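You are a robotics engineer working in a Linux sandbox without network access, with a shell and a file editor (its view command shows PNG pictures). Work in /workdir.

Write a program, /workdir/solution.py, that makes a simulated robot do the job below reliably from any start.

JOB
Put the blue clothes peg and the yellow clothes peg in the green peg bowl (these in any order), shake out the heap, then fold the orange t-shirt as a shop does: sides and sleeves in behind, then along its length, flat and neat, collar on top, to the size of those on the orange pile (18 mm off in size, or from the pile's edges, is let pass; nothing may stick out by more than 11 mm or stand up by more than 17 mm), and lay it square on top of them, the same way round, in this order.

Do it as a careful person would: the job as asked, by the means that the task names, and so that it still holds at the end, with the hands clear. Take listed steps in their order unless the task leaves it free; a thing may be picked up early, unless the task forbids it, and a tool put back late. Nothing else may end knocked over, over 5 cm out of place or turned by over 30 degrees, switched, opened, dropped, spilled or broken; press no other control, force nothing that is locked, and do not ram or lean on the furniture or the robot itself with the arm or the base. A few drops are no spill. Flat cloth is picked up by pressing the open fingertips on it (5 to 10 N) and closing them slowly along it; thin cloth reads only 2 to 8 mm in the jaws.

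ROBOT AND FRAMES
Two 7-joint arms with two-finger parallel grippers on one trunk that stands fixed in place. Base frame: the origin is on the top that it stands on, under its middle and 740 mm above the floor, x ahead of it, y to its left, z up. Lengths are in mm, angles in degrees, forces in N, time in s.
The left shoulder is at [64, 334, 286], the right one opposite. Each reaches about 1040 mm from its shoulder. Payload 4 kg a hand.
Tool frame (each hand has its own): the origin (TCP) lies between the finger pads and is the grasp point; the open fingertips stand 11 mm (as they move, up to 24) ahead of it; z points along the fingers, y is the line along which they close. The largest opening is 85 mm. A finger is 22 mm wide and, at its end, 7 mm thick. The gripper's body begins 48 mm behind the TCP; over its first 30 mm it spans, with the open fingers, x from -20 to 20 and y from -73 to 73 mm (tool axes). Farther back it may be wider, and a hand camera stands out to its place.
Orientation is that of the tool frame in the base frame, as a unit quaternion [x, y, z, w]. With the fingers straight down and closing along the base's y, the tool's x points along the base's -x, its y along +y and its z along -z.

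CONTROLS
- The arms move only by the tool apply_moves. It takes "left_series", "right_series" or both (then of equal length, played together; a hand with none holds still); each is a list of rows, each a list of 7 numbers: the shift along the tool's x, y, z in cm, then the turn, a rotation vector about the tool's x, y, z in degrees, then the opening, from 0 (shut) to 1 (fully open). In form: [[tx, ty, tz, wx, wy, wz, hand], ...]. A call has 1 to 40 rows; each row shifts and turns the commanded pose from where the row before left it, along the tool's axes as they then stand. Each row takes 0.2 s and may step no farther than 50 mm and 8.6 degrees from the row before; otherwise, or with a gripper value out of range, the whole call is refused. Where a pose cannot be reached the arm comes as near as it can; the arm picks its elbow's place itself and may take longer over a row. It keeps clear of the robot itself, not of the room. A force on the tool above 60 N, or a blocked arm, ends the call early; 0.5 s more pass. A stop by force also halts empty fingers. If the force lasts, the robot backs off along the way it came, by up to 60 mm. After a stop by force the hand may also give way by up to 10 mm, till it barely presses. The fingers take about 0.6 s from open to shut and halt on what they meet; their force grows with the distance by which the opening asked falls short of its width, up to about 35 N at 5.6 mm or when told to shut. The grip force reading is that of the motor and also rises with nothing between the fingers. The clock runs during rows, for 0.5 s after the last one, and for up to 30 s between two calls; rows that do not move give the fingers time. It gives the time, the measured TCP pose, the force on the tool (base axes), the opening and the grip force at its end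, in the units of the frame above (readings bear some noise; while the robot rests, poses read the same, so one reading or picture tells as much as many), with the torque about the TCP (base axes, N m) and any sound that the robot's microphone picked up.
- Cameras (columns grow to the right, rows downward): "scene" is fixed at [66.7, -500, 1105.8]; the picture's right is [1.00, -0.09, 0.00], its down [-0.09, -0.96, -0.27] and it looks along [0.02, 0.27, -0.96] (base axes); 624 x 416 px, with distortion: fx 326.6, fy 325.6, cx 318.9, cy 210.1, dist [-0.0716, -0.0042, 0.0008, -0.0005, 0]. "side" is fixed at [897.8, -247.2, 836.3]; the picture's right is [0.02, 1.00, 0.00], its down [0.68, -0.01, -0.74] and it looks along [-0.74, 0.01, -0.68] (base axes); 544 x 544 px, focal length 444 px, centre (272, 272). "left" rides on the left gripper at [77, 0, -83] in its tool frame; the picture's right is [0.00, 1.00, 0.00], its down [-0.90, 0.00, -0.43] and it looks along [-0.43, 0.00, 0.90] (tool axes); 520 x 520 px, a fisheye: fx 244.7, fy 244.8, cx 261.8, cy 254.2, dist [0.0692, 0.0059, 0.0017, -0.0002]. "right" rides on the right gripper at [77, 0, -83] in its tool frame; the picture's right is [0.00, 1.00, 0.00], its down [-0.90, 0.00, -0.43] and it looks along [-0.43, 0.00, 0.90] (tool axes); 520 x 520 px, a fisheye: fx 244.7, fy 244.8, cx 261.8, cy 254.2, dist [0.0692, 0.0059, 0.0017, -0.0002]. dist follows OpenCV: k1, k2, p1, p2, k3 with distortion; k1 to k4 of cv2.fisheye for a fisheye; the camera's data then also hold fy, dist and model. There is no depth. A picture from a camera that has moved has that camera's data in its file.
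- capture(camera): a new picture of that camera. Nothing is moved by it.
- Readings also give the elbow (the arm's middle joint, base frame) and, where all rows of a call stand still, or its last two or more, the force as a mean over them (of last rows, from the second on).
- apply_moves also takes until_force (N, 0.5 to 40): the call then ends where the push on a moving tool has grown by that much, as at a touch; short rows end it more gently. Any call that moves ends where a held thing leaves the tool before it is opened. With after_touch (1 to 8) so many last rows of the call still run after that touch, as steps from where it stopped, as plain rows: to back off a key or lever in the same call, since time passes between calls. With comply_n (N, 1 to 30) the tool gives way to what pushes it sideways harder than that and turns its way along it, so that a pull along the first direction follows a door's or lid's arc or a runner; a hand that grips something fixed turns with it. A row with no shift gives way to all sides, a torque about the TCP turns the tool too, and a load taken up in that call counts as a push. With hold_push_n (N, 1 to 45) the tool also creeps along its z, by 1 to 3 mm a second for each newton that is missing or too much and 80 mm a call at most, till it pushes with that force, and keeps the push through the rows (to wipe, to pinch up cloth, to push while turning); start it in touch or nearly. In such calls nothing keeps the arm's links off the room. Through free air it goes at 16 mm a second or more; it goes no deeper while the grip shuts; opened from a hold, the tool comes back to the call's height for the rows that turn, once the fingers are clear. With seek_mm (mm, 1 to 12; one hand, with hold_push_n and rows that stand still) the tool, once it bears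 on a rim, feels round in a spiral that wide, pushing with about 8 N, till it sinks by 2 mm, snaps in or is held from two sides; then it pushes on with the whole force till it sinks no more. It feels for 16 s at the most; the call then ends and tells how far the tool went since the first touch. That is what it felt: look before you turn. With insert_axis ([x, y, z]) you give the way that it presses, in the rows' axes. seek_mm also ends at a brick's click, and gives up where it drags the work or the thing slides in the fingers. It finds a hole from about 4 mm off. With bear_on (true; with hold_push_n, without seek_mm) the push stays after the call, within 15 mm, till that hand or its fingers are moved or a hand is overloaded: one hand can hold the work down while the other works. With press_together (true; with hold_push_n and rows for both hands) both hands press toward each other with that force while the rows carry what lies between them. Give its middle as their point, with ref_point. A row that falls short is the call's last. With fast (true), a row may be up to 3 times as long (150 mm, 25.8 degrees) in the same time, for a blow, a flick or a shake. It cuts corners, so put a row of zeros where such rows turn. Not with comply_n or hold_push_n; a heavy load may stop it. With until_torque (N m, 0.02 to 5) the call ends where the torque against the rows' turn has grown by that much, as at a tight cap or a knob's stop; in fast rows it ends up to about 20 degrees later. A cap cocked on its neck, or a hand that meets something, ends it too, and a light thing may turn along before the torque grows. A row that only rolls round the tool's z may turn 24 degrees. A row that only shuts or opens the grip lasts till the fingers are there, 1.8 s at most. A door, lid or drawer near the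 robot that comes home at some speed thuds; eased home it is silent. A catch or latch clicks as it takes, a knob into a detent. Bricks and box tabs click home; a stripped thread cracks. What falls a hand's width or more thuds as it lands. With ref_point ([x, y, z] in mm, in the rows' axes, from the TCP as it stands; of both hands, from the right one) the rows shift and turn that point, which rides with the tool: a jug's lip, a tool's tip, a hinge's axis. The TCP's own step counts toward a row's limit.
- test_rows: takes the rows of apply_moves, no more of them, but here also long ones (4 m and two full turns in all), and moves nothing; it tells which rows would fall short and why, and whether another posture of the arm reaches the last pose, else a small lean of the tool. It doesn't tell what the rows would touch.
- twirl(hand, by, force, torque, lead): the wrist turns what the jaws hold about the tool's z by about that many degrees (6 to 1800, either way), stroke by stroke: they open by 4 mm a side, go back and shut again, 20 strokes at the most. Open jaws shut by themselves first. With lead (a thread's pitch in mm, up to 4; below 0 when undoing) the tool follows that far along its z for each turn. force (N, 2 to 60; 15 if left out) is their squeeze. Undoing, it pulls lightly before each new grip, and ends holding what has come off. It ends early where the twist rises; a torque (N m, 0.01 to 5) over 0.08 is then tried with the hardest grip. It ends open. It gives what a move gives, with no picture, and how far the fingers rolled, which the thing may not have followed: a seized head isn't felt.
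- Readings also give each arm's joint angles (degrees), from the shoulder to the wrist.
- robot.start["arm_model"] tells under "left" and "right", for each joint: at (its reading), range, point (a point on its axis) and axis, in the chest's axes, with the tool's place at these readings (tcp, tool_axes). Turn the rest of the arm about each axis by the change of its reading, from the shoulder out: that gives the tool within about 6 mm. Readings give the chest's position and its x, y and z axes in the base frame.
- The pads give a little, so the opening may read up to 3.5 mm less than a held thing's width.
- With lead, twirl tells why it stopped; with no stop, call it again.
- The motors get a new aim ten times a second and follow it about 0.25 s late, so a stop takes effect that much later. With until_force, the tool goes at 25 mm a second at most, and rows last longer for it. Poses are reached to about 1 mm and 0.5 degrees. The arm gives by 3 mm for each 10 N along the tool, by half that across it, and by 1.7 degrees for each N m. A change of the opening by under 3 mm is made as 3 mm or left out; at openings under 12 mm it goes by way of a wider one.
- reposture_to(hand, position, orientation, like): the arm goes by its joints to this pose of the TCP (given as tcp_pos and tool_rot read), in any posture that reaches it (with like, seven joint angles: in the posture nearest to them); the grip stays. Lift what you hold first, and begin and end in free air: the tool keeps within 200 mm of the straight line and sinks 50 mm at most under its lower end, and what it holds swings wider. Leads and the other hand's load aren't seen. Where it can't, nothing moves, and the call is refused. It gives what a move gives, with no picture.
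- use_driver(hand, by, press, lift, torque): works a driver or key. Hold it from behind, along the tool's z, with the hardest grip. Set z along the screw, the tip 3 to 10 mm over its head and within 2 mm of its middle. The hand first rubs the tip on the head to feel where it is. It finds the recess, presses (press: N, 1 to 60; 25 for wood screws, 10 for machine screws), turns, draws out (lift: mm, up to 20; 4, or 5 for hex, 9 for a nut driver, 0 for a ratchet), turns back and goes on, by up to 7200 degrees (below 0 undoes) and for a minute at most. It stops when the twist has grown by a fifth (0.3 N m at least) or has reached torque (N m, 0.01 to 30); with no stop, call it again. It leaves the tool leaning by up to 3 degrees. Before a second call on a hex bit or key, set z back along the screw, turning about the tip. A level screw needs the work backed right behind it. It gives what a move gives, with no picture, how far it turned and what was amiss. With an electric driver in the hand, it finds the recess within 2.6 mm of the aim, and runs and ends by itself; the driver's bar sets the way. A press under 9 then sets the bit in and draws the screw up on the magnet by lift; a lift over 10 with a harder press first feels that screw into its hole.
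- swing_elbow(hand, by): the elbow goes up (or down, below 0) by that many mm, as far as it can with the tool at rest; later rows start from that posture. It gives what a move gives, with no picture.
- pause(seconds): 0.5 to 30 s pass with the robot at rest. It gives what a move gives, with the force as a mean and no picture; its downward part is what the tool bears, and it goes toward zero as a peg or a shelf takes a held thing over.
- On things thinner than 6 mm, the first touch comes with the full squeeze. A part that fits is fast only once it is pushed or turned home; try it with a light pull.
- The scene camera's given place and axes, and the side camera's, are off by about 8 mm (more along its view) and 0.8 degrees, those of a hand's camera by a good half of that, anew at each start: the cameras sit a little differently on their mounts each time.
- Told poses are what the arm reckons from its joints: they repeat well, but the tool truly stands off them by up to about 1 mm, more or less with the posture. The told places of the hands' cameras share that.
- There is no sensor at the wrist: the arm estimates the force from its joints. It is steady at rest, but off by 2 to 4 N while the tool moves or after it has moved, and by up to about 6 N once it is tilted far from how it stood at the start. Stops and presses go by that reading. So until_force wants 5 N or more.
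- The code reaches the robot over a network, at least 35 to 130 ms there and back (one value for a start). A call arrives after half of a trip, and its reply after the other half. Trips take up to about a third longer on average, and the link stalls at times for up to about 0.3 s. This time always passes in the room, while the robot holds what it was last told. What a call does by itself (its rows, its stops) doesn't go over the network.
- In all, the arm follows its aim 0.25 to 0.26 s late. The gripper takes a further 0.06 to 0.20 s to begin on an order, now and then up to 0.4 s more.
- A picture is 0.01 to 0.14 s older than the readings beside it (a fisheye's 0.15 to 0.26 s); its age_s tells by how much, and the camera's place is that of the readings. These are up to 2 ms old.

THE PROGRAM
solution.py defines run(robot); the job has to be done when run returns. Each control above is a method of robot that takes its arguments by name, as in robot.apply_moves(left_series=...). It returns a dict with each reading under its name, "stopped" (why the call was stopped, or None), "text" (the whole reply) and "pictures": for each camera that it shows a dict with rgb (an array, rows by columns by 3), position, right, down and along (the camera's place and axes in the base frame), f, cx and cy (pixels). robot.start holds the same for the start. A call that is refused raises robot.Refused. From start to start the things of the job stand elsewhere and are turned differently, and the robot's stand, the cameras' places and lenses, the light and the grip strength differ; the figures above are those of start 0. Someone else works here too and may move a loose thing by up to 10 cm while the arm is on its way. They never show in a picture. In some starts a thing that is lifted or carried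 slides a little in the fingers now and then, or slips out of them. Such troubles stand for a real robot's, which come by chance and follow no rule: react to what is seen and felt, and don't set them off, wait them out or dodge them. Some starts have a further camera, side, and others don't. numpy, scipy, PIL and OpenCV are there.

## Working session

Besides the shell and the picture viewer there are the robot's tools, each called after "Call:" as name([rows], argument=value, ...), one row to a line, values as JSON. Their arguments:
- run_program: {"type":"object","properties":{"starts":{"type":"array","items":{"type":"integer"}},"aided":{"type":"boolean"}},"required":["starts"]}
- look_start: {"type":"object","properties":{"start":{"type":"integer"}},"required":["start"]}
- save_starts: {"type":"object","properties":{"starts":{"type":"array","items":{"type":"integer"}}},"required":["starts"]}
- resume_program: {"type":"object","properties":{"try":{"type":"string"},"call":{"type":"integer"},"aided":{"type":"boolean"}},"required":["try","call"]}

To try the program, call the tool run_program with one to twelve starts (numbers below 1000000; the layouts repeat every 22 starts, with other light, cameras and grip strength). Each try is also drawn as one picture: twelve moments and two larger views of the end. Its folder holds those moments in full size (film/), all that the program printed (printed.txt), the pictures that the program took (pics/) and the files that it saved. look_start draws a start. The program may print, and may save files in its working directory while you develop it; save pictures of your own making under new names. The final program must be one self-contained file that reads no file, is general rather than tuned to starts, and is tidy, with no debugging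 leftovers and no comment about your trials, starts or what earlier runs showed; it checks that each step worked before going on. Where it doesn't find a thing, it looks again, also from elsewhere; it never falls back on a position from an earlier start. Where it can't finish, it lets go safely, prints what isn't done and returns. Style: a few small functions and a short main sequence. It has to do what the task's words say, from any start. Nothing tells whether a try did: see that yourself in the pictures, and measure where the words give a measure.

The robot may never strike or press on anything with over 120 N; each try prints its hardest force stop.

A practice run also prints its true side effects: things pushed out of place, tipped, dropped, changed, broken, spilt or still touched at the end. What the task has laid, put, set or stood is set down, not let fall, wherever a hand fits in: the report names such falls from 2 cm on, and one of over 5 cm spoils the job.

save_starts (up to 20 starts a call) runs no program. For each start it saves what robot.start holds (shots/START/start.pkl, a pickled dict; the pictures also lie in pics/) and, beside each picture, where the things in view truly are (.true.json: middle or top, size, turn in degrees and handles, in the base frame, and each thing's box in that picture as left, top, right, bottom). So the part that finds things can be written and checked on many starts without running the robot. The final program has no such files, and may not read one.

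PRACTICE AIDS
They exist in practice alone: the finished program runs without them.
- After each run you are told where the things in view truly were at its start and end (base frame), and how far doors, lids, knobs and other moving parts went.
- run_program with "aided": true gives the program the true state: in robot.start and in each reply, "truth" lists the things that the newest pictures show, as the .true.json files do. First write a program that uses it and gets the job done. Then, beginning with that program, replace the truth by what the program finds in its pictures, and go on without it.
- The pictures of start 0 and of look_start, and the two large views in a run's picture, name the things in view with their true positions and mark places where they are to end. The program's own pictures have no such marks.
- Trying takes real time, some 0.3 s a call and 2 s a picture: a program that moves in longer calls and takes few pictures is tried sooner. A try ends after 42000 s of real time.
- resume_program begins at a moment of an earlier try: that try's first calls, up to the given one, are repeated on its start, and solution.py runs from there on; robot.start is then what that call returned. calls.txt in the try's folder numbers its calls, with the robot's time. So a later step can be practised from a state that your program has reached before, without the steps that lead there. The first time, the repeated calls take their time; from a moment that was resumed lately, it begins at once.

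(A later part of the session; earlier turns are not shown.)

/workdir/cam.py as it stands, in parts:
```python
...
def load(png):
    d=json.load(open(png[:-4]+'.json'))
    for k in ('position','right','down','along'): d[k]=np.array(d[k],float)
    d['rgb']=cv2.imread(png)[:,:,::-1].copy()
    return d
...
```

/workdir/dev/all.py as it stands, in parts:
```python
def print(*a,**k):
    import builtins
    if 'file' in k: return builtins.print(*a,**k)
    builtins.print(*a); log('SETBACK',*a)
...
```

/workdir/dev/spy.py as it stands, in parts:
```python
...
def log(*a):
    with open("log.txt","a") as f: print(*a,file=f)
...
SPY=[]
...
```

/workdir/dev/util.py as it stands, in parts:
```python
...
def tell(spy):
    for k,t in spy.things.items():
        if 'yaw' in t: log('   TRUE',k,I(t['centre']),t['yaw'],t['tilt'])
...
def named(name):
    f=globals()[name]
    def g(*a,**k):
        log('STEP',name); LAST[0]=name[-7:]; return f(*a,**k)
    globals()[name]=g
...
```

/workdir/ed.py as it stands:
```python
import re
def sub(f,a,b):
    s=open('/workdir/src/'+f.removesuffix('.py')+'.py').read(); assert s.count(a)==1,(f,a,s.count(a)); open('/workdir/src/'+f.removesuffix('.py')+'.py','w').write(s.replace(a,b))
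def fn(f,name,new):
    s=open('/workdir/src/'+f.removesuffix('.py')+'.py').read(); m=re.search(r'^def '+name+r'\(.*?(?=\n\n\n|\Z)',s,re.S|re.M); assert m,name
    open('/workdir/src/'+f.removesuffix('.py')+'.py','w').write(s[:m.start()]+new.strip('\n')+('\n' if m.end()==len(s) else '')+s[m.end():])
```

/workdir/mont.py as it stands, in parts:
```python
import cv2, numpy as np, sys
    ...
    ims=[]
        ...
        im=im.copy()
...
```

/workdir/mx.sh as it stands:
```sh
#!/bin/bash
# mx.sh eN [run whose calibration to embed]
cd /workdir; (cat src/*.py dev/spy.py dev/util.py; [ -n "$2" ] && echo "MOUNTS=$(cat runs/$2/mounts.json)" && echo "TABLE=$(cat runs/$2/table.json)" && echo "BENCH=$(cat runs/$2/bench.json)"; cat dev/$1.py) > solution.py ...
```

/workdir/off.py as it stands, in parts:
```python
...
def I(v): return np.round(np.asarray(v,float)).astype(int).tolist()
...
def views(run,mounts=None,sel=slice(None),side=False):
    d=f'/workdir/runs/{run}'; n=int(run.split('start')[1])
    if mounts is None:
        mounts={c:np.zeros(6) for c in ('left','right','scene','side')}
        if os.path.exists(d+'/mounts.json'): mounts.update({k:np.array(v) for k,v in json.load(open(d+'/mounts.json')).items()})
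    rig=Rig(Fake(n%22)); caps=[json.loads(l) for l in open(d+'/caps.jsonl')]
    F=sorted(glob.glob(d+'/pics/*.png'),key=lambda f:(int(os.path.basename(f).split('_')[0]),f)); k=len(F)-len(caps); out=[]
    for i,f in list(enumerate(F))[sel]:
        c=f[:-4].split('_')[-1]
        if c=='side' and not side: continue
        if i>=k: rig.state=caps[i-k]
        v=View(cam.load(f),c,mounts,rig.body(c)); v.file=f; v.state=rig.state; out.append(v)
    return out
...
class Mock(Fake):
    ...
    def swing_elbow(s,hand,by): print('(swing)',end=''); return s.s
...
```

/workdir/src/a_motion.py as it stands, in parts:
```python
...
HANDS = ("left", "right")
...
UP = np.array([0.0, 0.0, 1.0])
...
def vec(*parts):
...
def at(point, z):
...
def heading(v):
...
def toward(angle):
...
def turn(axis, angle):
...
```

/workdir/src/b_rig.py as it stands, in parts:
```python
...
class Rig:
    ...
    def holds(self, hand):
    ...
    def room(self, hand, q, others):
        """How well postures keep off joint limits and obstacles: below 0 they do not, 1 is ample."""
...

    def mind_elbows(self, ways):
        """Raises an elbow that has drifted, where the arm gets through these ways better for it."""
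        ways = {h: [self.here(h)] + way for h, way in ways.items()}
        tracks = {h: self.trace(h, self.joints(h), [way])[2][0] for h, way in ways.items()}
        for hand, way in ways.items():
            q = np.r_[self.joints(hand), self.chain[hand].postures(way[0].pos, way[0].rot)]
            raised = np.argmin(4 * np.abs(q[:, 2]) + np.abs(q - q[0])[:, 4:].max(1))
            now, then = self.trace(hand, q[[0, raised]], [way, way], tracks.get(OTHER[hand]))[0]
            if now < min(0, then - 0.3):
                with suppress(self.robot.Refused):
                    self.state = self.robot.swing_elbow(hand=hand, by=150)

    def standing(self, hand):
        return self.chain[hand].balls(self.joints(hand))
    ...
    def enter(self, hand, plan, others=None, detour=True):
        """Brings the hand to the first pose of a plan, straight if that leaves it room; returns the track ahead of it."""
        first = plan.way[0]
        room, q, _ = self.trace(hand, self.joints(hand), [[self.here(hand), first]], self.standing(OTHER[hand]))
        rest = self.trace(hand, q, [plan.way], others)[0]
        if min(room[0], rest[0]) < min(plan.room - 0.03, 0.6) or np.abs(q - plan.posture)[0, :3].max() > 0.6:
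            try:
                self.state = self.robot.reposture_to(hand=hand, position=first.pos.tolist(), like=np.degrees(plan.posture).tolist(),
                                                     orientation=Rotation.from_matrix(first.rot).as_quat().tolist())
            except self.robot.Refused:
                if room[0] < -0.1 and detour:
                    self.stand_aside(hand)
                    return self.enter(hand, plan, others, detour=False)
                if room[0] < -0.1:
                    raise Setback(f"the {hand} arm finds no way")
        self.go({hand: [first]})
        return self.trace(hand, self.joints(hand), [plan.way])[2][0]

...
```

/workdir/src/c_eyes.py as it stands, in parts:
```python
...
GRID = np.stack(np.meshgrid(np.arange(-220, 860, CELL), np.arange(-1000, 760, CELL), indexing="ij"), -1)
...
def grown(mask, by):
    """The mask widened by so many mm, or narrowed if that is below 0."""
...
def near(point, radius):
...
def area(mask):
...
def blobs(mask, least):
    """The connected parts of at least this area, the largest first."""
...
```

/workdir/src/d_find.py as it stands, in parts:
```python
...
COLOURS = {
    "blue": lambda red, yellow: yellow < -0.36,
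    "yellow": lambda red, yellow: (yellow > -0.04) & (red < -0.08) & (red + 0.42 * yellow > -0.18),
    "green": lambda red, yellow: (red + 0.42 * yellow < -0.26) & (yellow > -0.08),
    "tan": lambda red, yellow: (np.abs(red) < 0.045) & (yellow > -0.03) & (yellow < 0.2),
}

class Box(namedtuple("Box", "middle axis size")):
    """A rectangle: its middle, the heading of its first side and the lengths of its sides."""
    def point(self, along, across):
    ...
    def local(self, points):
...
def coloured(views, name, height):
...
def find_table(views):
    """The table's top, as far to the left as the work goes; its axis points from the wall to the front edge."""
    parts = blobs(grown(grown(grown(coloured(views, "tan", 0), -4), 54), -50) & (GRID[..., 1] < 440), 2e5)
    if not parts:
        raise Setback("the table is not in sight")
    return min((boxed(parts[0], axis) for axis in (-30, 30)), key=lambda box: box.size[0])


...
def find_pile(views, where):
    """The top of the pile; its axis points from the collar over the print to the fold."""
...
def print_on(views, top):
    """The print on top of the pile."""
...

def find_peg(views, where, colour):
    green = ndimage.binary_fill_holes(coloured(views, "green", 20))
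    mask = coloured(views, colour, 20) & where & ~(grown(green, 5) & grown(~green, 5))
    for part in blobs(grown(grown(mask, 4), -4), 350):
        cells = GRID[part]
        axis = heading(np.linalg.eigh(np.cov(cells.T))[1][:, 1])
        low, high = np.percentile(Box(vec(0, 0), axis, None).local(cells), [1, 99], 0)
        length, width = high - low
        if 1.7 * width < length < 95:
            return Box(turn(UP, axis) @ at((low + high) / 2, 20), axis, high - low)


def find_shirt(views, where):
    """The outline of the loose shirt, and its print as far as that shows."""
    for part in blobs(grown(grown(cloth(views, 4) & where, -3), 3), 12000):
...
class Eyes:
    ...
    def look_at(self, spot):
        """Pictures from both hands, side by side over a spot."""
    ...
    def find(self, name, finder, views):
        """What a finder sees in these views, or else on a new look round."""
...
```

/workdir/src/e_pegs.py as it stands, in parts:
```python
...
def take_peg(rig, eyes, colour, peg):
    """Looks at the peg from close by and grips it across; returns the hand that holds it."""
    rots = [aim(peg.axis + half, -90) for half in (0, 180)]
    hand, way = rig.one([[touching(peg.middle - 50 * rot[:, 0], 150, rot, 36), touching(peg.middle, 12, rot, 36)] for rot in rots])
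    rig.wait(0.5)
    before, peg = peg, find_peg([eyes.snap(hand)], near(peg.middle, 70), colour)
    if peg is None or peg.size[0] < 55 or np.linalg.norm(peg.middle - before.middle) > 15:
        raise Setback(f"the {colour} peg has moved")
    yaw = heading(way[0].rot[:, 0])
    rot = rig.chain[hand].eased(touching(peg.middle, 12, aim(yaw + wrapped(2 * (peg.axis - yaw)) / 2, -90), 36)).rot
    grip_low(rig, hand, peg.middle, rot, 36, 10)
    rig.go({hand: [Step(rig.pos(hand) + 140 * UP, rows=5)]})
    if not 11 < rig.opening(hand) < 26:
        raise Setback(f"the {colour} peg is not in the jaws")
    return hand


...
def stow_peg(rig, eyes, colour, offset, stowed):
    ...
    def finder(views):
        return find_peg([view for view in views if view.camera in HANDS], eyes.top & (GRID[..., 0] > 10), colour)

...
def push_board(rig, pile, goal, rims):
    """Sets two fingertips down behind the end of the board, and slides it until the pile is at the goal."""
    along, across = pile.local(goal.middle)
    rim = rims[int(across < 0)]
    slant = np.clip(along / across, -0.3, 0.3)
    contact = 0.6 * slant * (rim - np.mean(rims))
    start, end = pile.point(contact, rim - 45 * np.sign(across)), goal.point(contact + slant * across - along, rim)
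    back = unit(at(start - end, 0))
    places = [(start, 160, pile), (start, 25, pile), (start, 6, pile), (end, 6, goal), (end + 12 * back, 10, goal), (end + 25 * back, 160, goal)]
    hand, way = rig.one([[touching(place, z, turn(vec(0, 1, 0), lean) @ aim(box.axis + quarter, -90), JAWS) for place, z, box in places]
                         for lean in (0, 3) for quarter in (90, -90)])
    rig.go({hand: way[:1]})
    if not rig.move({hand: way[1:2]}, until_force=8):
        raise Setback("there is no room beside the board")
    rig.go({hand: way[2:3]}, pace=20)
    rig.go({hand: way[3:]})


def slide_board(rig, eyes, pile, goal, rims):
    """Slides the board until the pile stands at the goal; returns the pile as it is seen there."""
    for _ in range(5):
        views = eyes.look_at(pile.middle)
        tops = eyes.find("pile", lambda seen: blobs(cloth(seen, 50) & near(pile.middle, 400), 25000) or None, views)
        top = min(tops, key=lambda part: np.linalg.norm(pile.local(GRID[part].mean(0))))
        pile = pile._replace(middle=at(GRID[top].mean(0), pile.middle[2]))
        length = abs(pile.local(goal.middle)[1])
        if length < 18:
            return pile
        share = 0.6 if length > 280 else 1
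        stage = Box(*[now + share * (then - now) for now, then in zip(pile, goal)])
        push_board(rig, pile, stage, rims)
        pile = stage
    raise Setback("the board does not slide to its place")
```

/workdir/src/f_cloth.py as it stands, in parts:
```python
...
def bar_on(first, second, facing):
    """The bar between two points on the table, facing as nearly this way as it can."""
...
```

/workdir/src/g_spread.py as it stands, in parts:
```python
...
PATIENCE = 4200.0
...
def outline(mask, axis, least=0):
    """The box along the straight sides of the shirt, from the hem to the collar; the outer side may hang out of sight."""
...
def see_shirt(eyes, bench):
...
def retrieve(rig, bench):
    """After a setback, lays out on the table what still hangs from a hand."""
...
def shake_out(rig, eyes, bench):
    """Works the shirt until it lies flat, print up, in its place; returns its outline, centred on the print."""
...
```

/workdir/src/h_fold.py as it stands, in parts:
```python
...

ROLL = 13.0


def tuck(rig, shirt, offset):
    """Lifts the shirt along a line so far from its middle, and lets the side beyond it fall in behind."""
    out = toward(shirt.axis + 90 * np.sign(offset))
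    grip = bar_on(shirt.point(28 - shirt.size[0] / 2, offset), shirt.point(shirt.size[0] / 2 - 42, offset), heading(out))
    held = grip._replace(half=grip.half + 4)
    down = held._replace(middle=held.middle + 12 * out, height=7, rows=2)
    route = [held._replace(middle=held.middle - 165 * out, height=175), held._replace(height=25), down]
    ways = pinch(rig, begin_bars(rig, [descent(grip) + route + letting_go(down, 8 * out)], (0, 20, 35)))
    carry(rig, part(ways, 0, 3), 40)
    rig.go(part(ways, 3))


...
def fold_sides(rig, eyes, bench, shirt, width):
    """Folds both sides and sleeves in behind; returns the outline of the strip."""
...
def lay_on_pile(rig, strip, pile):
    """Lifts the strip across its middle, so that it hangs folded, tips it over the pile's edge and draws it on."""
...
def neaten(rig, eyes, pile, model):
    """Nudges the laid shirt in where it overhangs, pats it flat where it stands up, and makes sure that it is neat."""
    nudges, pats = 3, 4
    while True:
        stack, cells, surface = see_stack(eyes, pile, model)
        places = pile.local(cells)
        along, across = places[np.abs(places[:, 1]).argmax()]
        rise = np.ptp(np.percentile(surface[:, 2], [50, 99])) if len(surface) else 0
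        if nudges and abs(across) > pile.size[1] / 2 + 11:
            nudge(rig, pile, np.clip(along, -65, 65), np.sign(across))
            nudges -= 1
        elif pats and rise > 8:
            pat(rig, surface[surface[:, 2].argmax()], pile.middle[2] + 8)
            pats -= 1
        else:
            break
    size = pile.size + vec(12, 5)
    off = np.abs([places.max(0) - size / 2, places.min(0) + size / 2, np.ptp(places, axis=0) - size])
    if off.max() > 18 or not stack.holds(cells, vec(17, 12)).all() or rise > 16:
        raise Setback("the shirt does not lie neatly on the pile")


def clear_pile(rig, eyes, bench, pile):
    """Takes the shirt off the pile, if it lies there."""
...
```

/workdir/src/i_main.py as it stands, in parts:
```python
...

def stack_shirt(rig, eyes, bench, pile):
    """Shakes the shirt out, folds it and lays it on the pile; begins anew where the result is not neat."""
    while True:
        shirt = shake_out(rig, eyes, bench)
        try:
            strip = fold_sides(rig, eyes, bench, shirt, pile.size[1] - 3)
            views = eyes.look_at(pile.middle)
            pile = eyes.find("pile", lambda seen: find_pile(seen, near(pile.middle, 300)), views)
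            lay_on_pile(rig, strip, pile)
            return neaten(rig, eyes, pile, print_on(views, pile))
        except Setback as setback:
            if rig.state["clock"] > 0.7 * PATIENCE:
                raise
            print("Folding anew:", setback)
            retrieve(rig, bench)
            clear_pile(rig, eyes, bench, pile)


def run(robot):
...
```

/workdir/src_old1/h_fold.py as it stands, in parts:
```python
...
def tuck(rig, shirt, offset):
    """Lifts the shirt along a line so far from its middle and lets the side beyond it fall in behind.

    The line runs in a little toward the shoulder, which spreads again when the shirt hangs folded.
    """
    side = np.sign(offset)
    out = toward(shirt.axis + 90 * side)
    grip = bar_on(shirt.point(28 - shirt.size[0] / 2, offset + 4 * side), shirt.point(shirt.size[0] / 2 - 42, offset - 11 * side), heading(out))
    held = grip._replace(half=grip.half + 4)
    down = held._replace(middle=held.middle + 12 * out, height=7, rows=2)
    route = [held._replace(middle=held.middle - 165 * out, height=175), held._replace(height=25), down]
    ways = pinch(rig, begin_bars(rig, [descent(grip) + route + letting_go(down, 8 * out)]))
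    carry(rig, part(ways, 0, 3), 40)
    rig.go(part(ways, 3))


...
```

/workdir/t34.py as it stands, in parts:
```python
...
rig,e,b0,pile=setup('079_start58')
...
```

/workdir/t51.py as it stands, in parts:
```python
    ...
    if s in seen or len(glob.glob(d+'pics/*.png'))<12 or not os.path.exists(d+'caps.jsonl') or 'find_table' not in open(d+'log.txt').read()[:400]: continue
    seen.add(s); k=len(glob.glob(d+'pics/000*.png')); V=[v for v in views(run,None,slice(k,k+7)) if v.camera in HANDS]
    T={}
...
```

```bash
cd /workdir && n=$(grep -n "blocked" runs/085_start235/log.txt | head -1 | cut -d: -f1); sed -n "$((n-42)),$((n+30))p" runs/085_start235/log.txt | grep -v "captu\|pause" | cut -c1-250; grep find_table runs/085_start235/log.txt
```

```text
SHIRT 66 [532, -205, 0] ax-112.8 [458, 353] print 3484.0 [91, 0]
STEP by_the_shoulders
   plan left room 1.00 way [] of 2 cpu 0.17
   plan right room 0.03 way [] of 2 cpu 0.22
   plan left room 0.04 way [] of 2 cpu 0.21
   plan right room 0.03 way [] of 2 cpu 0.21
   plan left room -19.65 way [] of 2 cpu 0.17
   plan right room -2.56 way [] of 2 cpu 0.18
   plan left room -12.77 way [] of 2 cpu 0.16
   plan right room -2.31 way [] of 2 cpu 0.20
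   plan left room -19.65 way [] of 2 cpu 0.17
   plan right room 0.34 way [] of 2 cpu 0.19
   plan left room -19.65 way [] of 2 cpu 0.22
366 [711|4257] repos   R[653,-431,193] o50.1 F[-2,2,-1] q[-25,50,-36,59,-153,-79,153]
367 [712|4258] apply   R[654,-430,192] o39.9 F[-2,2,-1] q[-25,50,-37,59,-152,-79,152]
368 [715|4261] apply   L[276,-283,193] o41.1 F[-2,-1,-2] q[69,54,-6,43,4,84,-51]
369 [717|4262] apply   L[273,-284,92] o41.1 F[0,0,0] q[69,58,-5,53,5,70,-52] R[653,-431,93] o39.9 F[-1,2,0] q[-27,57,-40,67,-144,-68,146]
370 [718|4271] apply   L[276,-283,32] o41.1 F[-3,0,1] q[69,62,-5,55,5,63,-52] R[653,-430,31] o39.9 F[1,2,-1] q[-27,62,-37,69,-142,-61,145]
      T [[778,-59,-2],[466,75,6],[297,-240,1],[626,-415,1]] neck [438,-405,4] open 0.91 top 29.0 C[[780,-56],[466,75],[279,-299],[667,-440]]
371 [719|4280] apply   L[276,-283,28] o41.1 F[0,-1,1] q[69,62,-5,55,5,63,-52] R[653,-430,27] o40.5 F[0,1,0] q[-27,62,-37,70,-142,-61,145]
      T [[778,-59,-2],[466,75,5],[299,-239,1],[626,-415,1]] neck [438,-405,4] open 0.91 top 29.0 C[[780,-56],[466,75],[279,-299],[667,-440]]
372 [720|4289] apply   L[276,-284,26] o41.1 F[-2,0,2] q[69,62,-5,55,5,62,-52] R[654,-430,25] o40.5 F[-1,1,2] q[-27,62,-37,70,-142,-60,145]
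      T [[778,-59,-2],[466,75,5],[299,-239,1],[626,-415,1]] neck [438,-405,4] open 0.91 top 29.0 C[[780,-56],[466,75],[280,-298],[667,-440]]
373 [720|4299] apply   L[276,-284,26] o41.7 F[-2,2,6] q[69,62,-5,55,5,62,-52] R[654,-430,25] o40.5 F[-1,1,4] q[-27,62,-37,69,-142,-60,145]
      T [[778,-59,-2],[466,75,5],[299,-239,1],[626,-415,1]] neck [438,-405,4] open 0.91 top 29.0 C[[780,-56],[466,75],[280,-298],[668,-440]]
374 [722|4320] apply   L[277,-284,27] o3.6 F[-1,1,4] q[68,62,-5,55,5,63,-52] R[654,-430,26] o4.5 F[-1,2,4] q[-27,62,-38,69,-142,-61,145]
      T [[779,-64,1],[462,64,4],[291,-251,1],[626,-421,5]] neck [436,-419,3] open 0.9 top 25.0 C[[779,-64],[462,64],[269,-281],[668,-436]]
375 [725|4387] apply   L[654,-119,512] o3.3 F[-5,2,-1] q[38,34,-11,40,23,64,40] R[657,-531,519] o4.5 F[0,1,1] q[-38,33,-47,36,-154,-88,99]
      T [[674,-513,116],[649,-172,116],[693,-103,462],[668,-502,496]] neck [652,-322,434] open 0.15 top 515.0 C[[706,-108],[650,-114],[659,-547],[683,-543]]
376 [727|4412] apply  stopped in row 6 (left hand): the force on the tool changed by as much as was asked; the c L[653,-102,512] o3.3 F[-3,-1,-3] q[36,31,-12,44,22,62,41] R[657,-548,519] o4.5 F[-2,3,1] q[-39,34,-47,34,-154,-89,101]
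      T [[705,-511,122],[695,-173,121],[693,-86,462],[668,-519,495]] neck [631,-322,469] open 0.17 top 515.0 C[[706,-91],[649,-104],[668,-566],[681,-561]]
377 [729|4434] apply   L[654,-109,519] o3.3 F[-5,0,-3] q[37,33,-11,40,23,65,41] R[658,-541,521] o4.5 F[0,2,0] q[-38,34,-47,34,-154,-89,100]
      T [[696,-509,122],[688,-168,125],[694,-93,470],[669,-512,497]] neck [633,-321,460] open 0.16 top 518.0 C[[706,-97],[649,-108],[661,-555],[682,-555]]
378 [731|4468] apply   L[654,-109,519] o3.3 F[-3,0,-1] q[38,33,-11,40,22,65,41] R[658,-540,521] o4.5 F[-1,2,0] q[-38,34,-48,34,-153,-89,100]
      T [[743,-504,126],[717,-165,126],[691,-93,467],[669,-512,497]] neck [633,-321,459] open 0.22 top 518.0 C[[702,-100],[644,-113],[669,-559],[743,-504]]
379 [732|4485] apply   L[657,-111,450] o3.3 F[-4,0,-2] q[33,36,-14,43,17,64,43] R[662,-541,453] o4.5 F[0,2,0] q[-36,38,-46,38,-150,-90,99]
      T [[702,-512,50],[697,-168,50],[691,-93,395],[670,-512,428]] neck [633,-322,389] open 0.17 top 450.0 C[[703,-99],[647,-109],[662,-554],[683,-555]]
380 [734|4510] swing   R[662,-541,453] o4.5 F[-1,2,0] q[-27,34,-15,38,-174,-88,107]
      T [[695,-512,49],[684,-169,50],[691,-93,395],[670,-512,428]] neck [631,-322,390] open 0.16 top 450.0 C[[703,-99],[646,-109],[661,-554],[683,-555]]
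381 [736|4540] apply  stopped in row 8 (right hand): the arm was blocked (upper arm on something outside); the c L[472,-118,251] o3.3 F[-1,-1,1] q[41,38,-16,64,14,71,33] R[476,-537,252] o4.5 F[-1,1,0] q[-55,26,-41,91,-162,-65,102]
      T [[662,-500,-32],[673,-174,2],[480,-87,192],[477,-508,226]] neck [432,-322,187] open 0.5 top 249.0 C[[676,-175],[455,-95],[479,-555],[668,-501]]
SETBACK Taking the shirt anew: stopped in row 8 (right hand): the arm was blocked (upper arm on something outside); the commanded pose is now the measured one
382 [739|4565] apply   L[473,-117,250] o50.1 F[-2,0,0] q[40,38,-16,64,14,71,33]
      T [[678,-473,-74],[625,-189,2],[469,-176,8],[476,-507,224]] neck [425,-433,64] open 0.47 top 247.0 C[[628,-190],[469,-176],[480,-553],[653,-527]]
   plan left room 1.00 way [] of 1 cpu 0.01
   plan right room 1.00 way [] of 8 cpu 0.47
   plan left room 1.00 way [] of 1 cpu 0.01
383 [743|4623] apply   L[370,411,401] o50.1 F[-1,-1,-1] q[1,0,16,89,0,91,0]
384 reposture_to REFUSED it found no way there; nothing moved
   plan right room 1.00 way [] of 1 cpu 0.01
385 reposture_to REFUSED it found no way there; nothing moved
386 [746|4654] apply   L[369,412,400] o50.1 F[-2,0,0] q[1,0,16,89,0,91,0]
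   plan left room 1.00 way [] of 1 cpu 0.01
   plan right room 1.00 way [] of 8 cpu 0.49
387 reposture_to REFUSED it found no way there; nothing moved
   plan right room 1.00 way [] of 1 cpu 0.01
388 reposture_to REFUSED it found no way there; nothing moved
389 [748|4688] apply   L[369,412,401] o50.1 F[-2,0,0] q[1,0,16,89,0,91,0]
   plan left room 1.00 way [] of 1 cpu 0.01
   plan right room 1.00 way [] of 8 cpu 0.50
390 reposture_to REFUSED it found no way there; nothing moved
   plan right room 1.00 way [] of 1 cpu 0.01
391 reposture_to REFUSED it found no way there; nothing moved
392 [750|4718] apply   L[369,412,401] o50.1 F[-2,0,0] q[1,0,16,89,0,91,0]
   plan left room 1.00 way [] of 1 cpu 0.01
   plan right room 1.00 way [] of 8 cpu 0.50
393 reposture_to REFUSED it found no way there; nothing moved
   plan right room 1.00 way [] of 1 cpu 0.01
394 reposture_to REFUSED it found no way there; nothing moved
395 [752|4737] apply   L[369,412,401] o50.1 F[-2,0,0] q[1,0,16,89,0,91,0]
   > find_table [188, -67, 0] ax45.9 [819, 1292]
   > find_table [197, -54, 0] ax45.8 [813, 1285]
```

```bash
cd /workdir && for s in 191 213 235 256 257; do echo $s $(ls runs/085_start$s/end*.png | wc -l); done; python3 mont.py /tmp/m.png 4 390 runs/085_start191/end{1,8,11,15}.png runs/085_start213/end{1,3}.png runs/085_start256/end{1,8}.png runs/085_start257/end{1,5,7,14,16,22}.png runs/085_start235/end1.png
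```

```text
191 15
213 3
235 1
256 9
257 22
```

View /tmp/m.png

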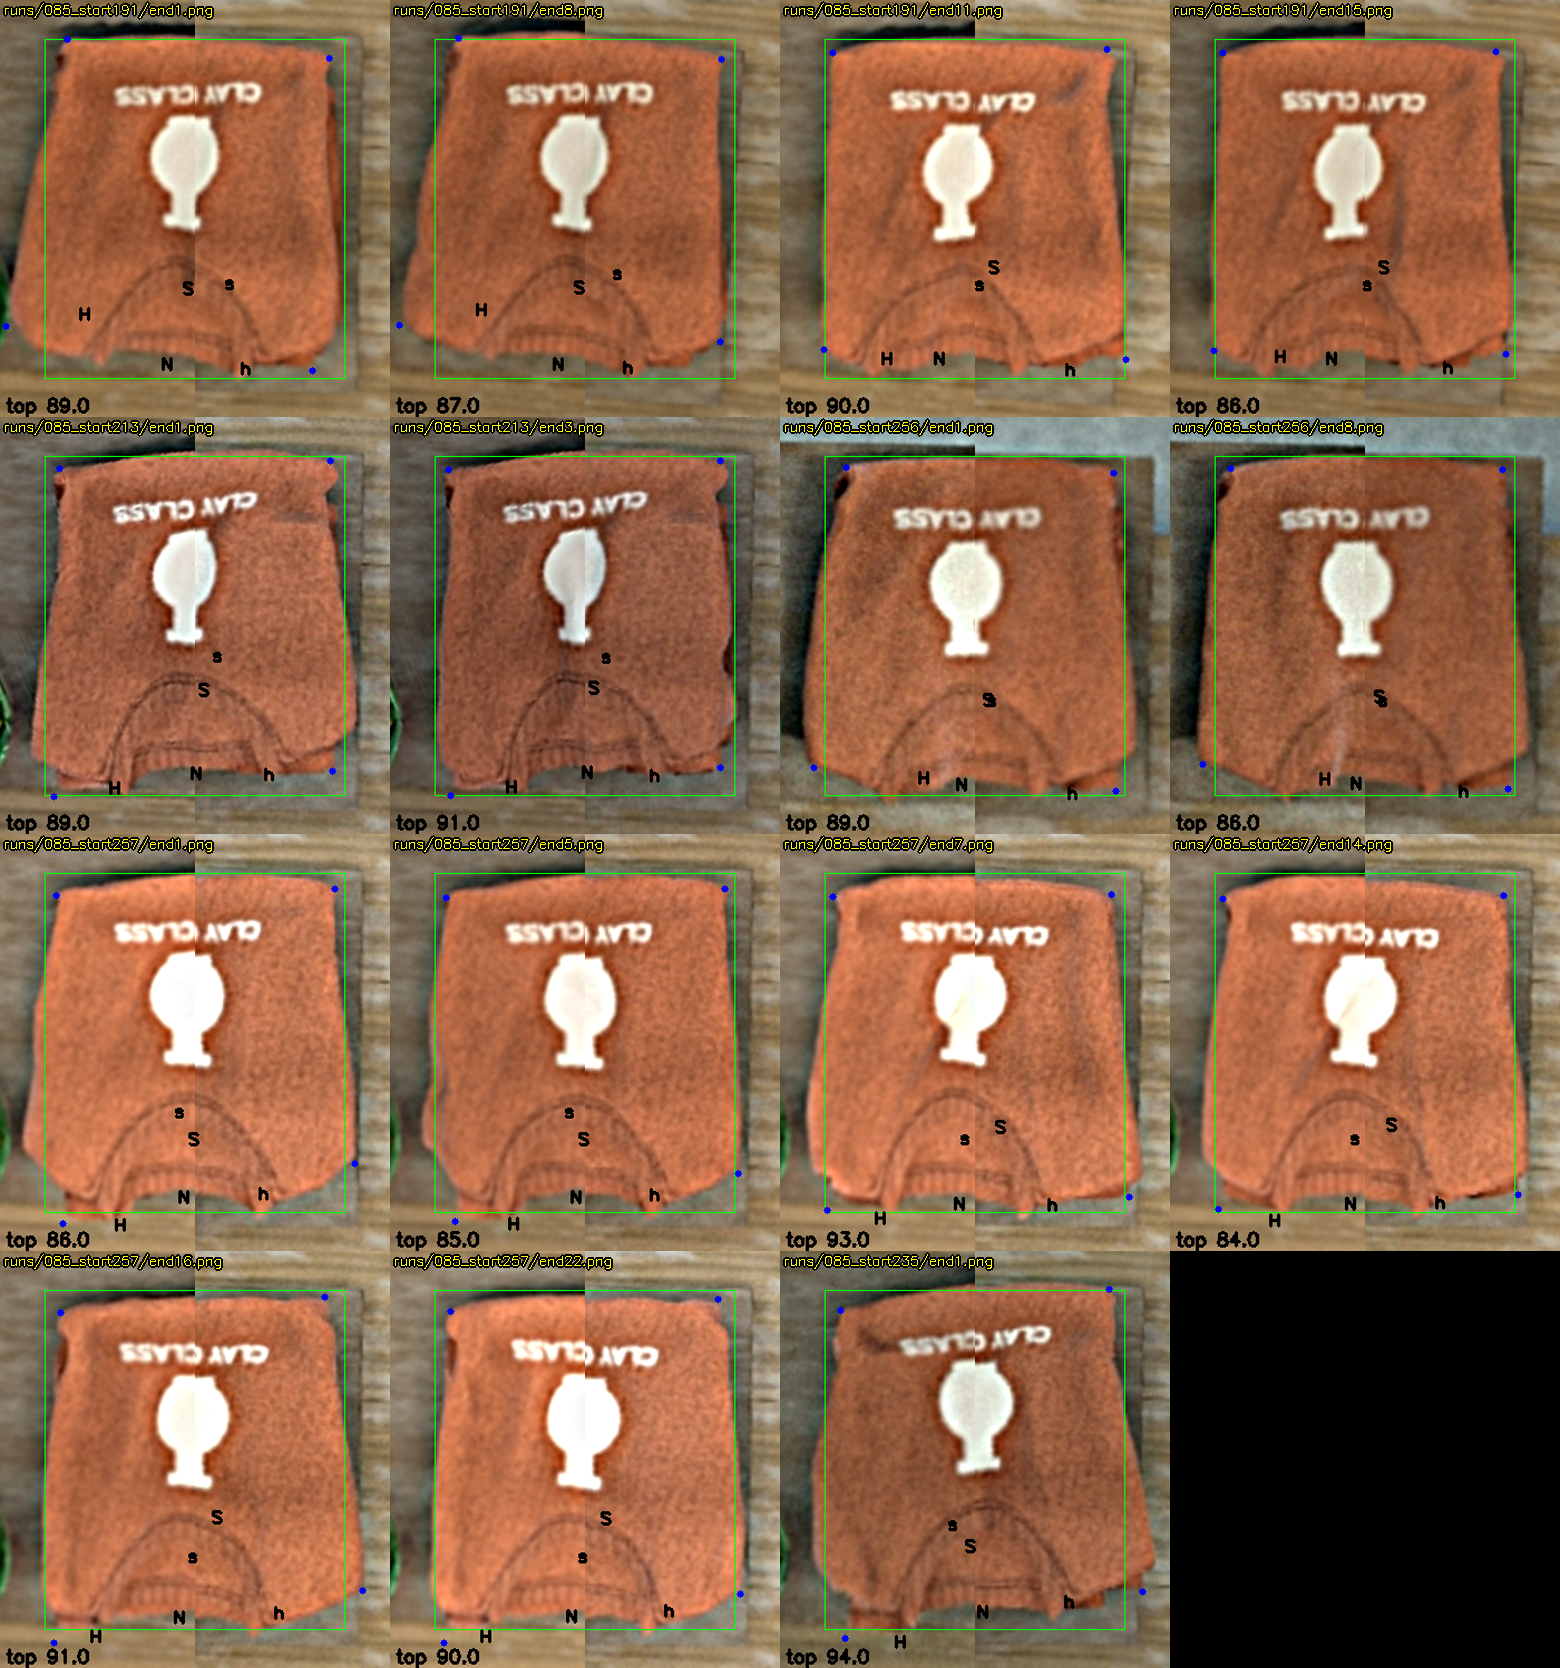

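```bash
cd /workdir && cat > t52.py <<'E'
from off import *
import re
R={}
for f in sorted(glob.glob('runs/07[89]*/log.txt')+glob.glob('runs/08*/log.txt')):
    s=int(re.search(r'start(\d+)',f)[1]); L=open(f).read(); d=os.path.dirname(f)
    for m in re.finditer('STEP lay_on_pile',L):
        k=L[:m.start()].count('\nSHIRT'); o=re.search(r'STACK off (.*) out',L[m.end():].split('STEP by_')[0])
        if not o: continue
        mask=np.load(f'{d}/m{k:02d}.npz')['mask']; ax=float(re.findall(r'\nSHIRT .* ax(\S+) \[\d+, (?:19|20|21)\d\]',L[:m.start()])[-1]) if 0 else (-114 if s%22==15 else -90)
        b=outline(mask,ax); b=outline(mask,b.axis); P=b.local(GRID[mask]); W=[];
        for a in (-200,-100,0,100,150,180): q=P[np.abs(P[:,0]-a)<8,1]; W.append((q.min()-1,q.max()+1))
        W=np.array(W); off=np.array(json.loads(o[1]))
        R.setdefault({14:14,15:15}.get(s%22,0),[]).append([s,*(W[:,1]-W[:,0]),*W[-1],*off[:,1]])
np.set_printoptions(suppress=True,precision=0,linewidth=150)
for k,a in R.items():
    a=np.array(a); print(k,len(a),'start widths(-200..180) edges180 off(left,right,ptp)'); print(a.round()); print(np.median(a,0))
E
./py t52.py
```

```text
0 22 start widths(-200..180) edges180 off(left,right,ptp)
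[[  25.  210.  208.  208.  212.  216.  216. -104.  112.    2.  -12.   14.]
 [  26.  206.  202.  203.  203.  204.  200. -107.   94.    3.  -11.   14.]
 [  26.  213.  209.  210.  209.  215.  213. -108.  105.    3.   -7.   10.]
 [  28.  210.  206.  208.  208.  212.  212. -103.  109.    7.  -12.   19.]
 [  31.  205.  204.  204.  210.  212.  212. -106.  106.   11.  -11.   22.]
 [  27.  208.  207.  209.  209.  213.  213. -103.  109.   11.  -12.   23.]
 [  32.  208.  208.  208.  210.  212.  212. -103.  109.    4.   -6.   10.]
 [  33.  206.  206.  202.  200.  204.  206. -105.  101.   12.    2.   10.]
 [  34.  206.  204.  204.  200.  206.  206. -105.  102.    2.    1.    1.]
 [  35.  208.  204.  202.  198.  204.  202. -101.  101.    4.   -8.   13.]
 [  38.  209.  205.  197.  195.  201.  199.  -99.  100.   14.    0.   14.]
 [  39.  210.  210.  208.  210.  212.  212. -106.  106.   16.    1.   15.]
 [  41.  212.  214.  214.  212.  216.  218. -108.  110.   14.   -6.   20.]
 [  43.  210.  206.  204.  204.  204.  204. -100.  104.    5.   -2.    6.]
 [  44.  209.  207.  205.  203.  208.  209. -106.  103.    1.   -7.    8.]
 [  44.  213.  211.  211.  210.  213.  211. -102.  109.   10.   -4.   14.]
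 [  40.  208.  206.  206.  204.  206.  208. -102.  106.    2.   -6.    8.]
 [  42.  212.  212.  206.  208.  210.  206. -102.  104.    2.  -11.   14.]
 [  45.  208.  202.  200.  198.  202.  202. -100.  102.    1.   -4.    4.]
 [  46.  210.  210.  210.  208.  212.  210. -103.  107.    3.   -6.    9.]
 [  51.  212.  214.  208.  204.  210.  210. -103.  107.    0.   -5.    4.]
 [  52.  206.  206.  206.  208.  208.  208. -102.  106.    3.   -4.    6.]]
[  38.  209.  206.  206.  208.  210.  209. -103.  106.    4.   -6.   12.]
15 10 start widths(-200..180) edges180 off(left,right,ptp)
[[ 103.  211.  209.  208.  208.  213.  212. -104.  108.   26.  -11.   37.]
 [ 147.  208.  212.  210.  204.  205.  206. -105.  102.   18.    1.   18.]
 [ 169.  208.  208.  208.  208.  215.  214. -108.  106.   25.    3.   22.]
 [ 169.  208.  207.  206.  210.  215.  213. -103.  110.   19.  -10.   29.]
 [ 191.  201.  203.  201.  205.  211.  212. -106.  105.   27.    1.   27.]
 [ 191.  202.  204.  205.  205.  206.  204. -103.  101.    3.   -9.   13.]
 [ 213.  204.  201.  202.  205.  210.  207. -102.  105.   14.  -10.   24.]
 [ 257.  206.  204.  206.  203.  207.  206. -105.  100.   17.  -12.   29.]
 [ 257.  201.  203.  204.  207.  212.  213. -107.  106.   18.  -16.   34.]
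 [ 257.  203.  204.  204.  205.  209.  209. -106.  103.    5.  -17.   23.]]
[ 191.  205.  204.  206.  205.  210.  210. -105.  105.   18.  -10.   26.]
14 1 start widths(-200..180) edges180 off(left,right,ptp)
[[256. 204. 202. 198. 202. 204. 204. -94. 110.  15.  -7.  21.]]
[256. 204. 202. 198. 202. 204. 204. -94. 110.  15.  -7.  21.]
```

```bash
cd /workdir && cp -r src src_old4 && python3 - <<'E'
from ed import *
sub('d_find.py','''    parts = blobs(grown(grown(grown(coloured(views, "tan", 0), -4), 54), -50) & (GRID[..., 1] < 440), 2e5)
''','''    under_robot = (np.abs(GRID - (60, 0)) < (20, 330)).all(2)
    parts = blobs(grown(grown(grown(coloured(views, "tan", 0) | under_robot, -4), 54), -50) & (GRID[..., 1] < 440), 2e5)
''')
sub('e_pegs.py','''        share = 0.6 if length > 280 else 1
        stage = Box(*[now + share * (then - now) for now, then in zip(pile, goal)])
''','''        share = 0.6 if length > 280 else 1
        stage = Box(*[now + share * (then - now) for now, then in zip(pile, goal)])
        stage.middle[0] = max(stage.middle[0], goal.middle[0])
''')
sub('e_pegs.py','np.clip(along / across, -0.3, 0.3)','np.clip(along / across, -0.45, 0.45)')
sub('h_fold.py','''    out = toward(shirt.axis + 90 * np.sign(offset))
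    grip = bar_on(shirt.point(28 - shirt.size[0] / 2, offset), shirt.point(shirt.size[0] / 2 - 42, offset), heading(out))
''','''    side = np.sign(offset)
    out = toward(shirt.axis + 90 * side)
    grip = bar_on(shirt.point(28 - shirt.size[0] / 2, offset + side), shirt.point(shirt.size[0] / 2 - 42, offset - TAPER * side), heading(out))
''')
sub('h_fold.py','ROLL = 13.0\n','ROLL = 13.0\nTAPER = 4.5\n')
sub('h_fold.py','nudges, pats = 3, 4','nudges, pats = 5, 4')
fn('i_main.py','stack_shirt','''
def stack_shirt(rig, eyes, bench, pile):
    """Shakes the shirt out, folds it and lays it on the pile; begins anew where the result is not neat."""
    for attempt in range(12):
        try:
            if attempt:
                retrieve(rig, bench)
                clear_pile(rig, eyes, bench, pile)
            strip = fold_sides(rig, eyes, bench, shake_out(rig, eyes, bench), pile.size[1] - 3)
            views = eyes.look_at(pile.middle)
            pile = eyes.find("pile", lambda seen: find_pile(seen, near(pile.middle, 300)), views)
            lay_on_pile(rig, strip, pile)
            return neaten(rig, eyes, pile, print_on(views, pile))
        except Setback as setback:
            if rig.state["clock"] > 0.7 * PATIENCE or attempt == 11:
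                raise
            print("Folding anew:", setback)
''')
sub('b_rig.py','''    def mind_elbows(self, ways):''','''    def raise_elbow(self, hand):
        with suppress(self.robot.Refused):
            self.state = self.robot.swing_elbow(hand=hand, by=150)

    def mind_elbows(self, ways):''')
sub('b_rig.py','''                with suppress(self.robot.Refused):
                    self.state = self.robot.swing_elbow(hand=hand, by=150)

    def standing''','''                self.raise_elbow(hand)

    def standing''')
sub('b_rig.py','''                if room[0] < -0.1 and detour:
''','''                if room[0] < -0.1 and detour:
                    self.raise_elbow(hand)
''')
E
cat > t53.py <<'E'
from off import *
import re,sys
OLD=dict(COLOURS); NEW=dict(COLOURS)
NEW['blue']=lambda red, yellow: yellow < -0.28
NEW['yellow']=lambda red, yellow: (yellow > -0.04) & (red < -0.068) & (red + 0.42 * yellow > -0.18)
seen=set()
def S(b): return None if b is None else I([*b.middle[:2],b.axis%180,*b.size])
for d in sorted(glob.glob('runs/0[78]*/'),reverse=True)[int(sys.argv[1])::2]:
    run=d.split('/')[1]; s=int(run.split('start')[1])
    if s in seen or len(glob.glob(d+'pics/*.png'))<12 or not os.path.exists(d+'caps.jsonl') or 'find_table' not in open(d+'log.txt').read()[:400]: continue
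    seen.add(s); k=len(glob.glob(d+'pics/000*.png')); L=open(d+'log.txt').read()
    t=list(map(float,re.findall(r'-?\d+\.?\d*',re.findall('find_table(.*)',L)[1]))); top=Box(vec(*t[:3]),t[3],vec(*t[4:])).holds(GRID,10)&(GRID[...,0]>10)
    n=min(L[:L.rfind('find_peg')].count(' captu '),14)
    V=[v for v in views(run,None,slice(k,k+n)) if v.camera in HANDS]
    for i,G in enumerate([V[:4]]+[[v] for v in V[4:]]):
        for col in ('blue','yellow'):
            COLOURS.update(OLD); a=S(find_peg(G,top,col)); COLOURS.update(NEW); b=S(find_peg(G,top,col))
            if (a is None)!=(b is None) or a and np.abs(np.subtract(a,b))[:3].max()>3: print(run,i,col,a,b,flush=True)
E
(./py t53.py 0 > /tmp/a0 & ./py t53.py 1 > /tmp/a1; wait); cat /tmp/a0 /tmp/a1
```

```text
083_start51 2 blue [211, -6, 95, 56, 14] [244, -6, 85, 56, 16]
083_start51 5 yellow [214, -6, 91, 60, 17] [246, -4, 80, 67, 16]
083_start45 0 blue [301, 94, 84, 33, 12] [302, 111, 87, 67, 18]
083_start40 5 blue [279, 42, 90, 72, 18] [550, 65, 91, 91, 21]
083_start168 5 yellow [122, -54, 93, 48, 14] [169, -36, 71, 87, 40]
083_start146 5 yellow [168, -58, 87, 36, 14] [130, -58, 92, 36, 13]
079_start58 0 blue [250, 80, 36, 56, 14] [246, 77, 36, 68, 18]
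079_start58 2 blue [162, 197, 94, 66, 15] [129, 197, 83, 68, 16]
079_start58 5 yellow [168, -54, 87, 68, 20] [169, -46, 90, 84, 22]
079_start39 2 blue [267, -31, 93, 46, 14] [552, 126, 88, 68, 21]
079_start35 2 blue [297, -40, 82, 46, 15] [263, -39, 93, 46, 17]
079_start27 3 blue [210, -50, 88, 68, 18] [333, -269, 1, 78, 42]
079_start27 6 blue [206, -48, 91, 69, 16] [331, -269, 1, 78, 42]
079_start27 7 blue [202, -58, 91, 59, 16] [315, -274, 16, 69, 26]
078_start28 1 yellow [481, 56, 101, 74, 26] [478, 64, 105, 92, 31]
085_start212 2 blue [161, 198, 96, 62, 15] [125, 197, 86, 64, 17]
085_start190 0 blue None [247, 76, 36, 60, 15]
085_start190 1 blue None [248, 76, 35, 66, 15]
085_start190 5 blue None [247, 74, 35, 68, 16]
083_start52 2 blue [194, -70, 92, 44, 12] [230, -70, 85, 45, 13]
083_start42 2 blue [264, -148, 87, 44, 14] [499, -7, 87, 78, 21]
083_start42 5 blue [232, -34, 89, 69, 16] [500, -2, 88, 72, 21]
082_start103 5 blue [115, 173, 75, 63, 16] [114, 169, 75, 69, 17]
079_start32 5 blue [255, -7, 91, 70, 18] [258, -7, 84, 71, 30]
078_start31 2 blue [253, -16, 84, 49, 13] [216, -16, 94, 49, 16]
078_start31 5 yellow [252, -18, 83, 50, 14] [255, -18, 75, 51, 24]
078_start26 2 blue [276, -20, 84, 57, 14] [242, -21, 93, 58, 15]
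078_start26 7 blue [246, 95, 92, 58, 15] [246, 99, 92, 66, 18]
```

```bash
cd /workdir && python3 - <<'E'
from ed import *
sub('d_find.py','''    "blue": lambda red, yellow: yellow < -0.36,
    "yellow": lambda red, yellow: (yellow > -0.04) & (red < -0.08) & (red + 0.42 * yellow > -0.18),
''','''    "blue": lambda red, yellow: yellow < -0.36,
    "pale blue": lambda red, yellow: yellow < -0.26,
    "yellow": lambda red, yellow: (yellow > -0.04) & (red < -0.08) & (red + 0.42 * yellow > -0.18),
    "pale yellow": lambda red, yellow: (yellow > -0.06) & (red < -0.06) & (red + 0.42 * yellow > -0.18),
''')
fn('d_find.py','find_peg','''
def find_peg(views, where, colour):
    """The outline of a peg; where little of its colour shows, the glaring parts next to that count too."""
    green = ndimage.binary_fill_holes(coloured(views, "green", 20))
    where = where & ~(grown(green, 5) & grown(~green, 5))
    vivid, pale = (grown(grown(coloured(views, name, 20) & where, 4), -4) for name in (colour, "pale " + colour))
    for part in blobs(vivid, 90):
        whole = part if area(part) > 700 or green[part].any() else ndimage.binary_propagation(part, mask=pale)
        axis = heading(np.linalg.eigh(np.cov(GRID[whole].T))[1][:, 1])
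        low, high = np.percentile(Box(vec(0, 0), axis, None).local(GRID[whole]), [1, 99], 0)
        length, width = high - low
        if area(whole) > 350 and 1.7 * width < length < 95:
            return Box(turn(UP, axis) @ at((low + high) / 2, 20), axis, high - low)
''')
sub('e_pegs.py','eyes.top & (GRID[..., 0] > 10)','grown(eyes.top, -20) & (GRID[..., 0] > 10)')
E
python3 - <<'E'
import re
s=open('/workdir/t53.py').read()
old=re.search(r'def find_peg.*?\n\n\n',open('/workdir/src_old4/d_find.py').read(),re.S)[0].replace('find_peg','old_peg')
s=s.replace("seen=set()\n",old+"seen=set()\n").replace("COLOURS.update(OLD); a=S(find_peg(G,top,col)); COLOURS.update(NEW); b=S(find_peg(G,top,col))","a=S(old_peg(G,top,col)); b=S(find_peg(G,grown(top,-20),col))")
open('/workdir/t53.py','w').write(s)
E
(./py t53.py 0 > /tmp/a0 & ./py t53.py 1 > /tmp/a1; wait); cat /tmp/a0 /tmp/a1; grep find_table runs/083_start4[02]/log.txt
```

```text
083_start45 0 blue [301, 94, 84, 33, 12] [302, 110, 87, 68, 18]
085_start190 0 blue None [247, 76, 36, 60, 15]
085_start190 1 blue None [247, 75, 36, 68, 16]
085_start190 5 blue None [246, 74, 35, 69, 16]
078_start31 5 yellow [252, -18, 83, 50, 14] [255, -17, 73, 52, 24]
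runs/083_start40/log.txt:   > find_table [167, -183, 0] ax-0.6 [777, 1252]
runs/083_start40/log.txt:   > find_table [165, -180, 0] ax-0.1 [773, 1239]
runs/083_start42/log.txt:   > find_table [141, -598, 0] ax0.0 [724, 618]
runs/083_start42/log.txt:   > find_table [140, -230, 0] ax0.0 [722, 1338]
```

```bash
cd /workdir && cat > dev/e25.py <<'E'
exec(compile('''ALLDEV''','all','exec'))
E
(cat dev/all.py; cat <<'E'
named('draw_clear')
def stack_shirt(rig,eyes,bench,pile):
    see_shirt(eyes,bench); V=eyes.look_at(pile.middle); p=eyes.find("pile", lambda seen: find_pile(seen, near(pile.middle, 300)), V); log('PRINT',area(print_on(V,p))); tell(SPY[0])
E
) > dev/e25.py; ./mx.sh e25
```

```text
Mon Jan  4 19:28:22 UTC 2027
```

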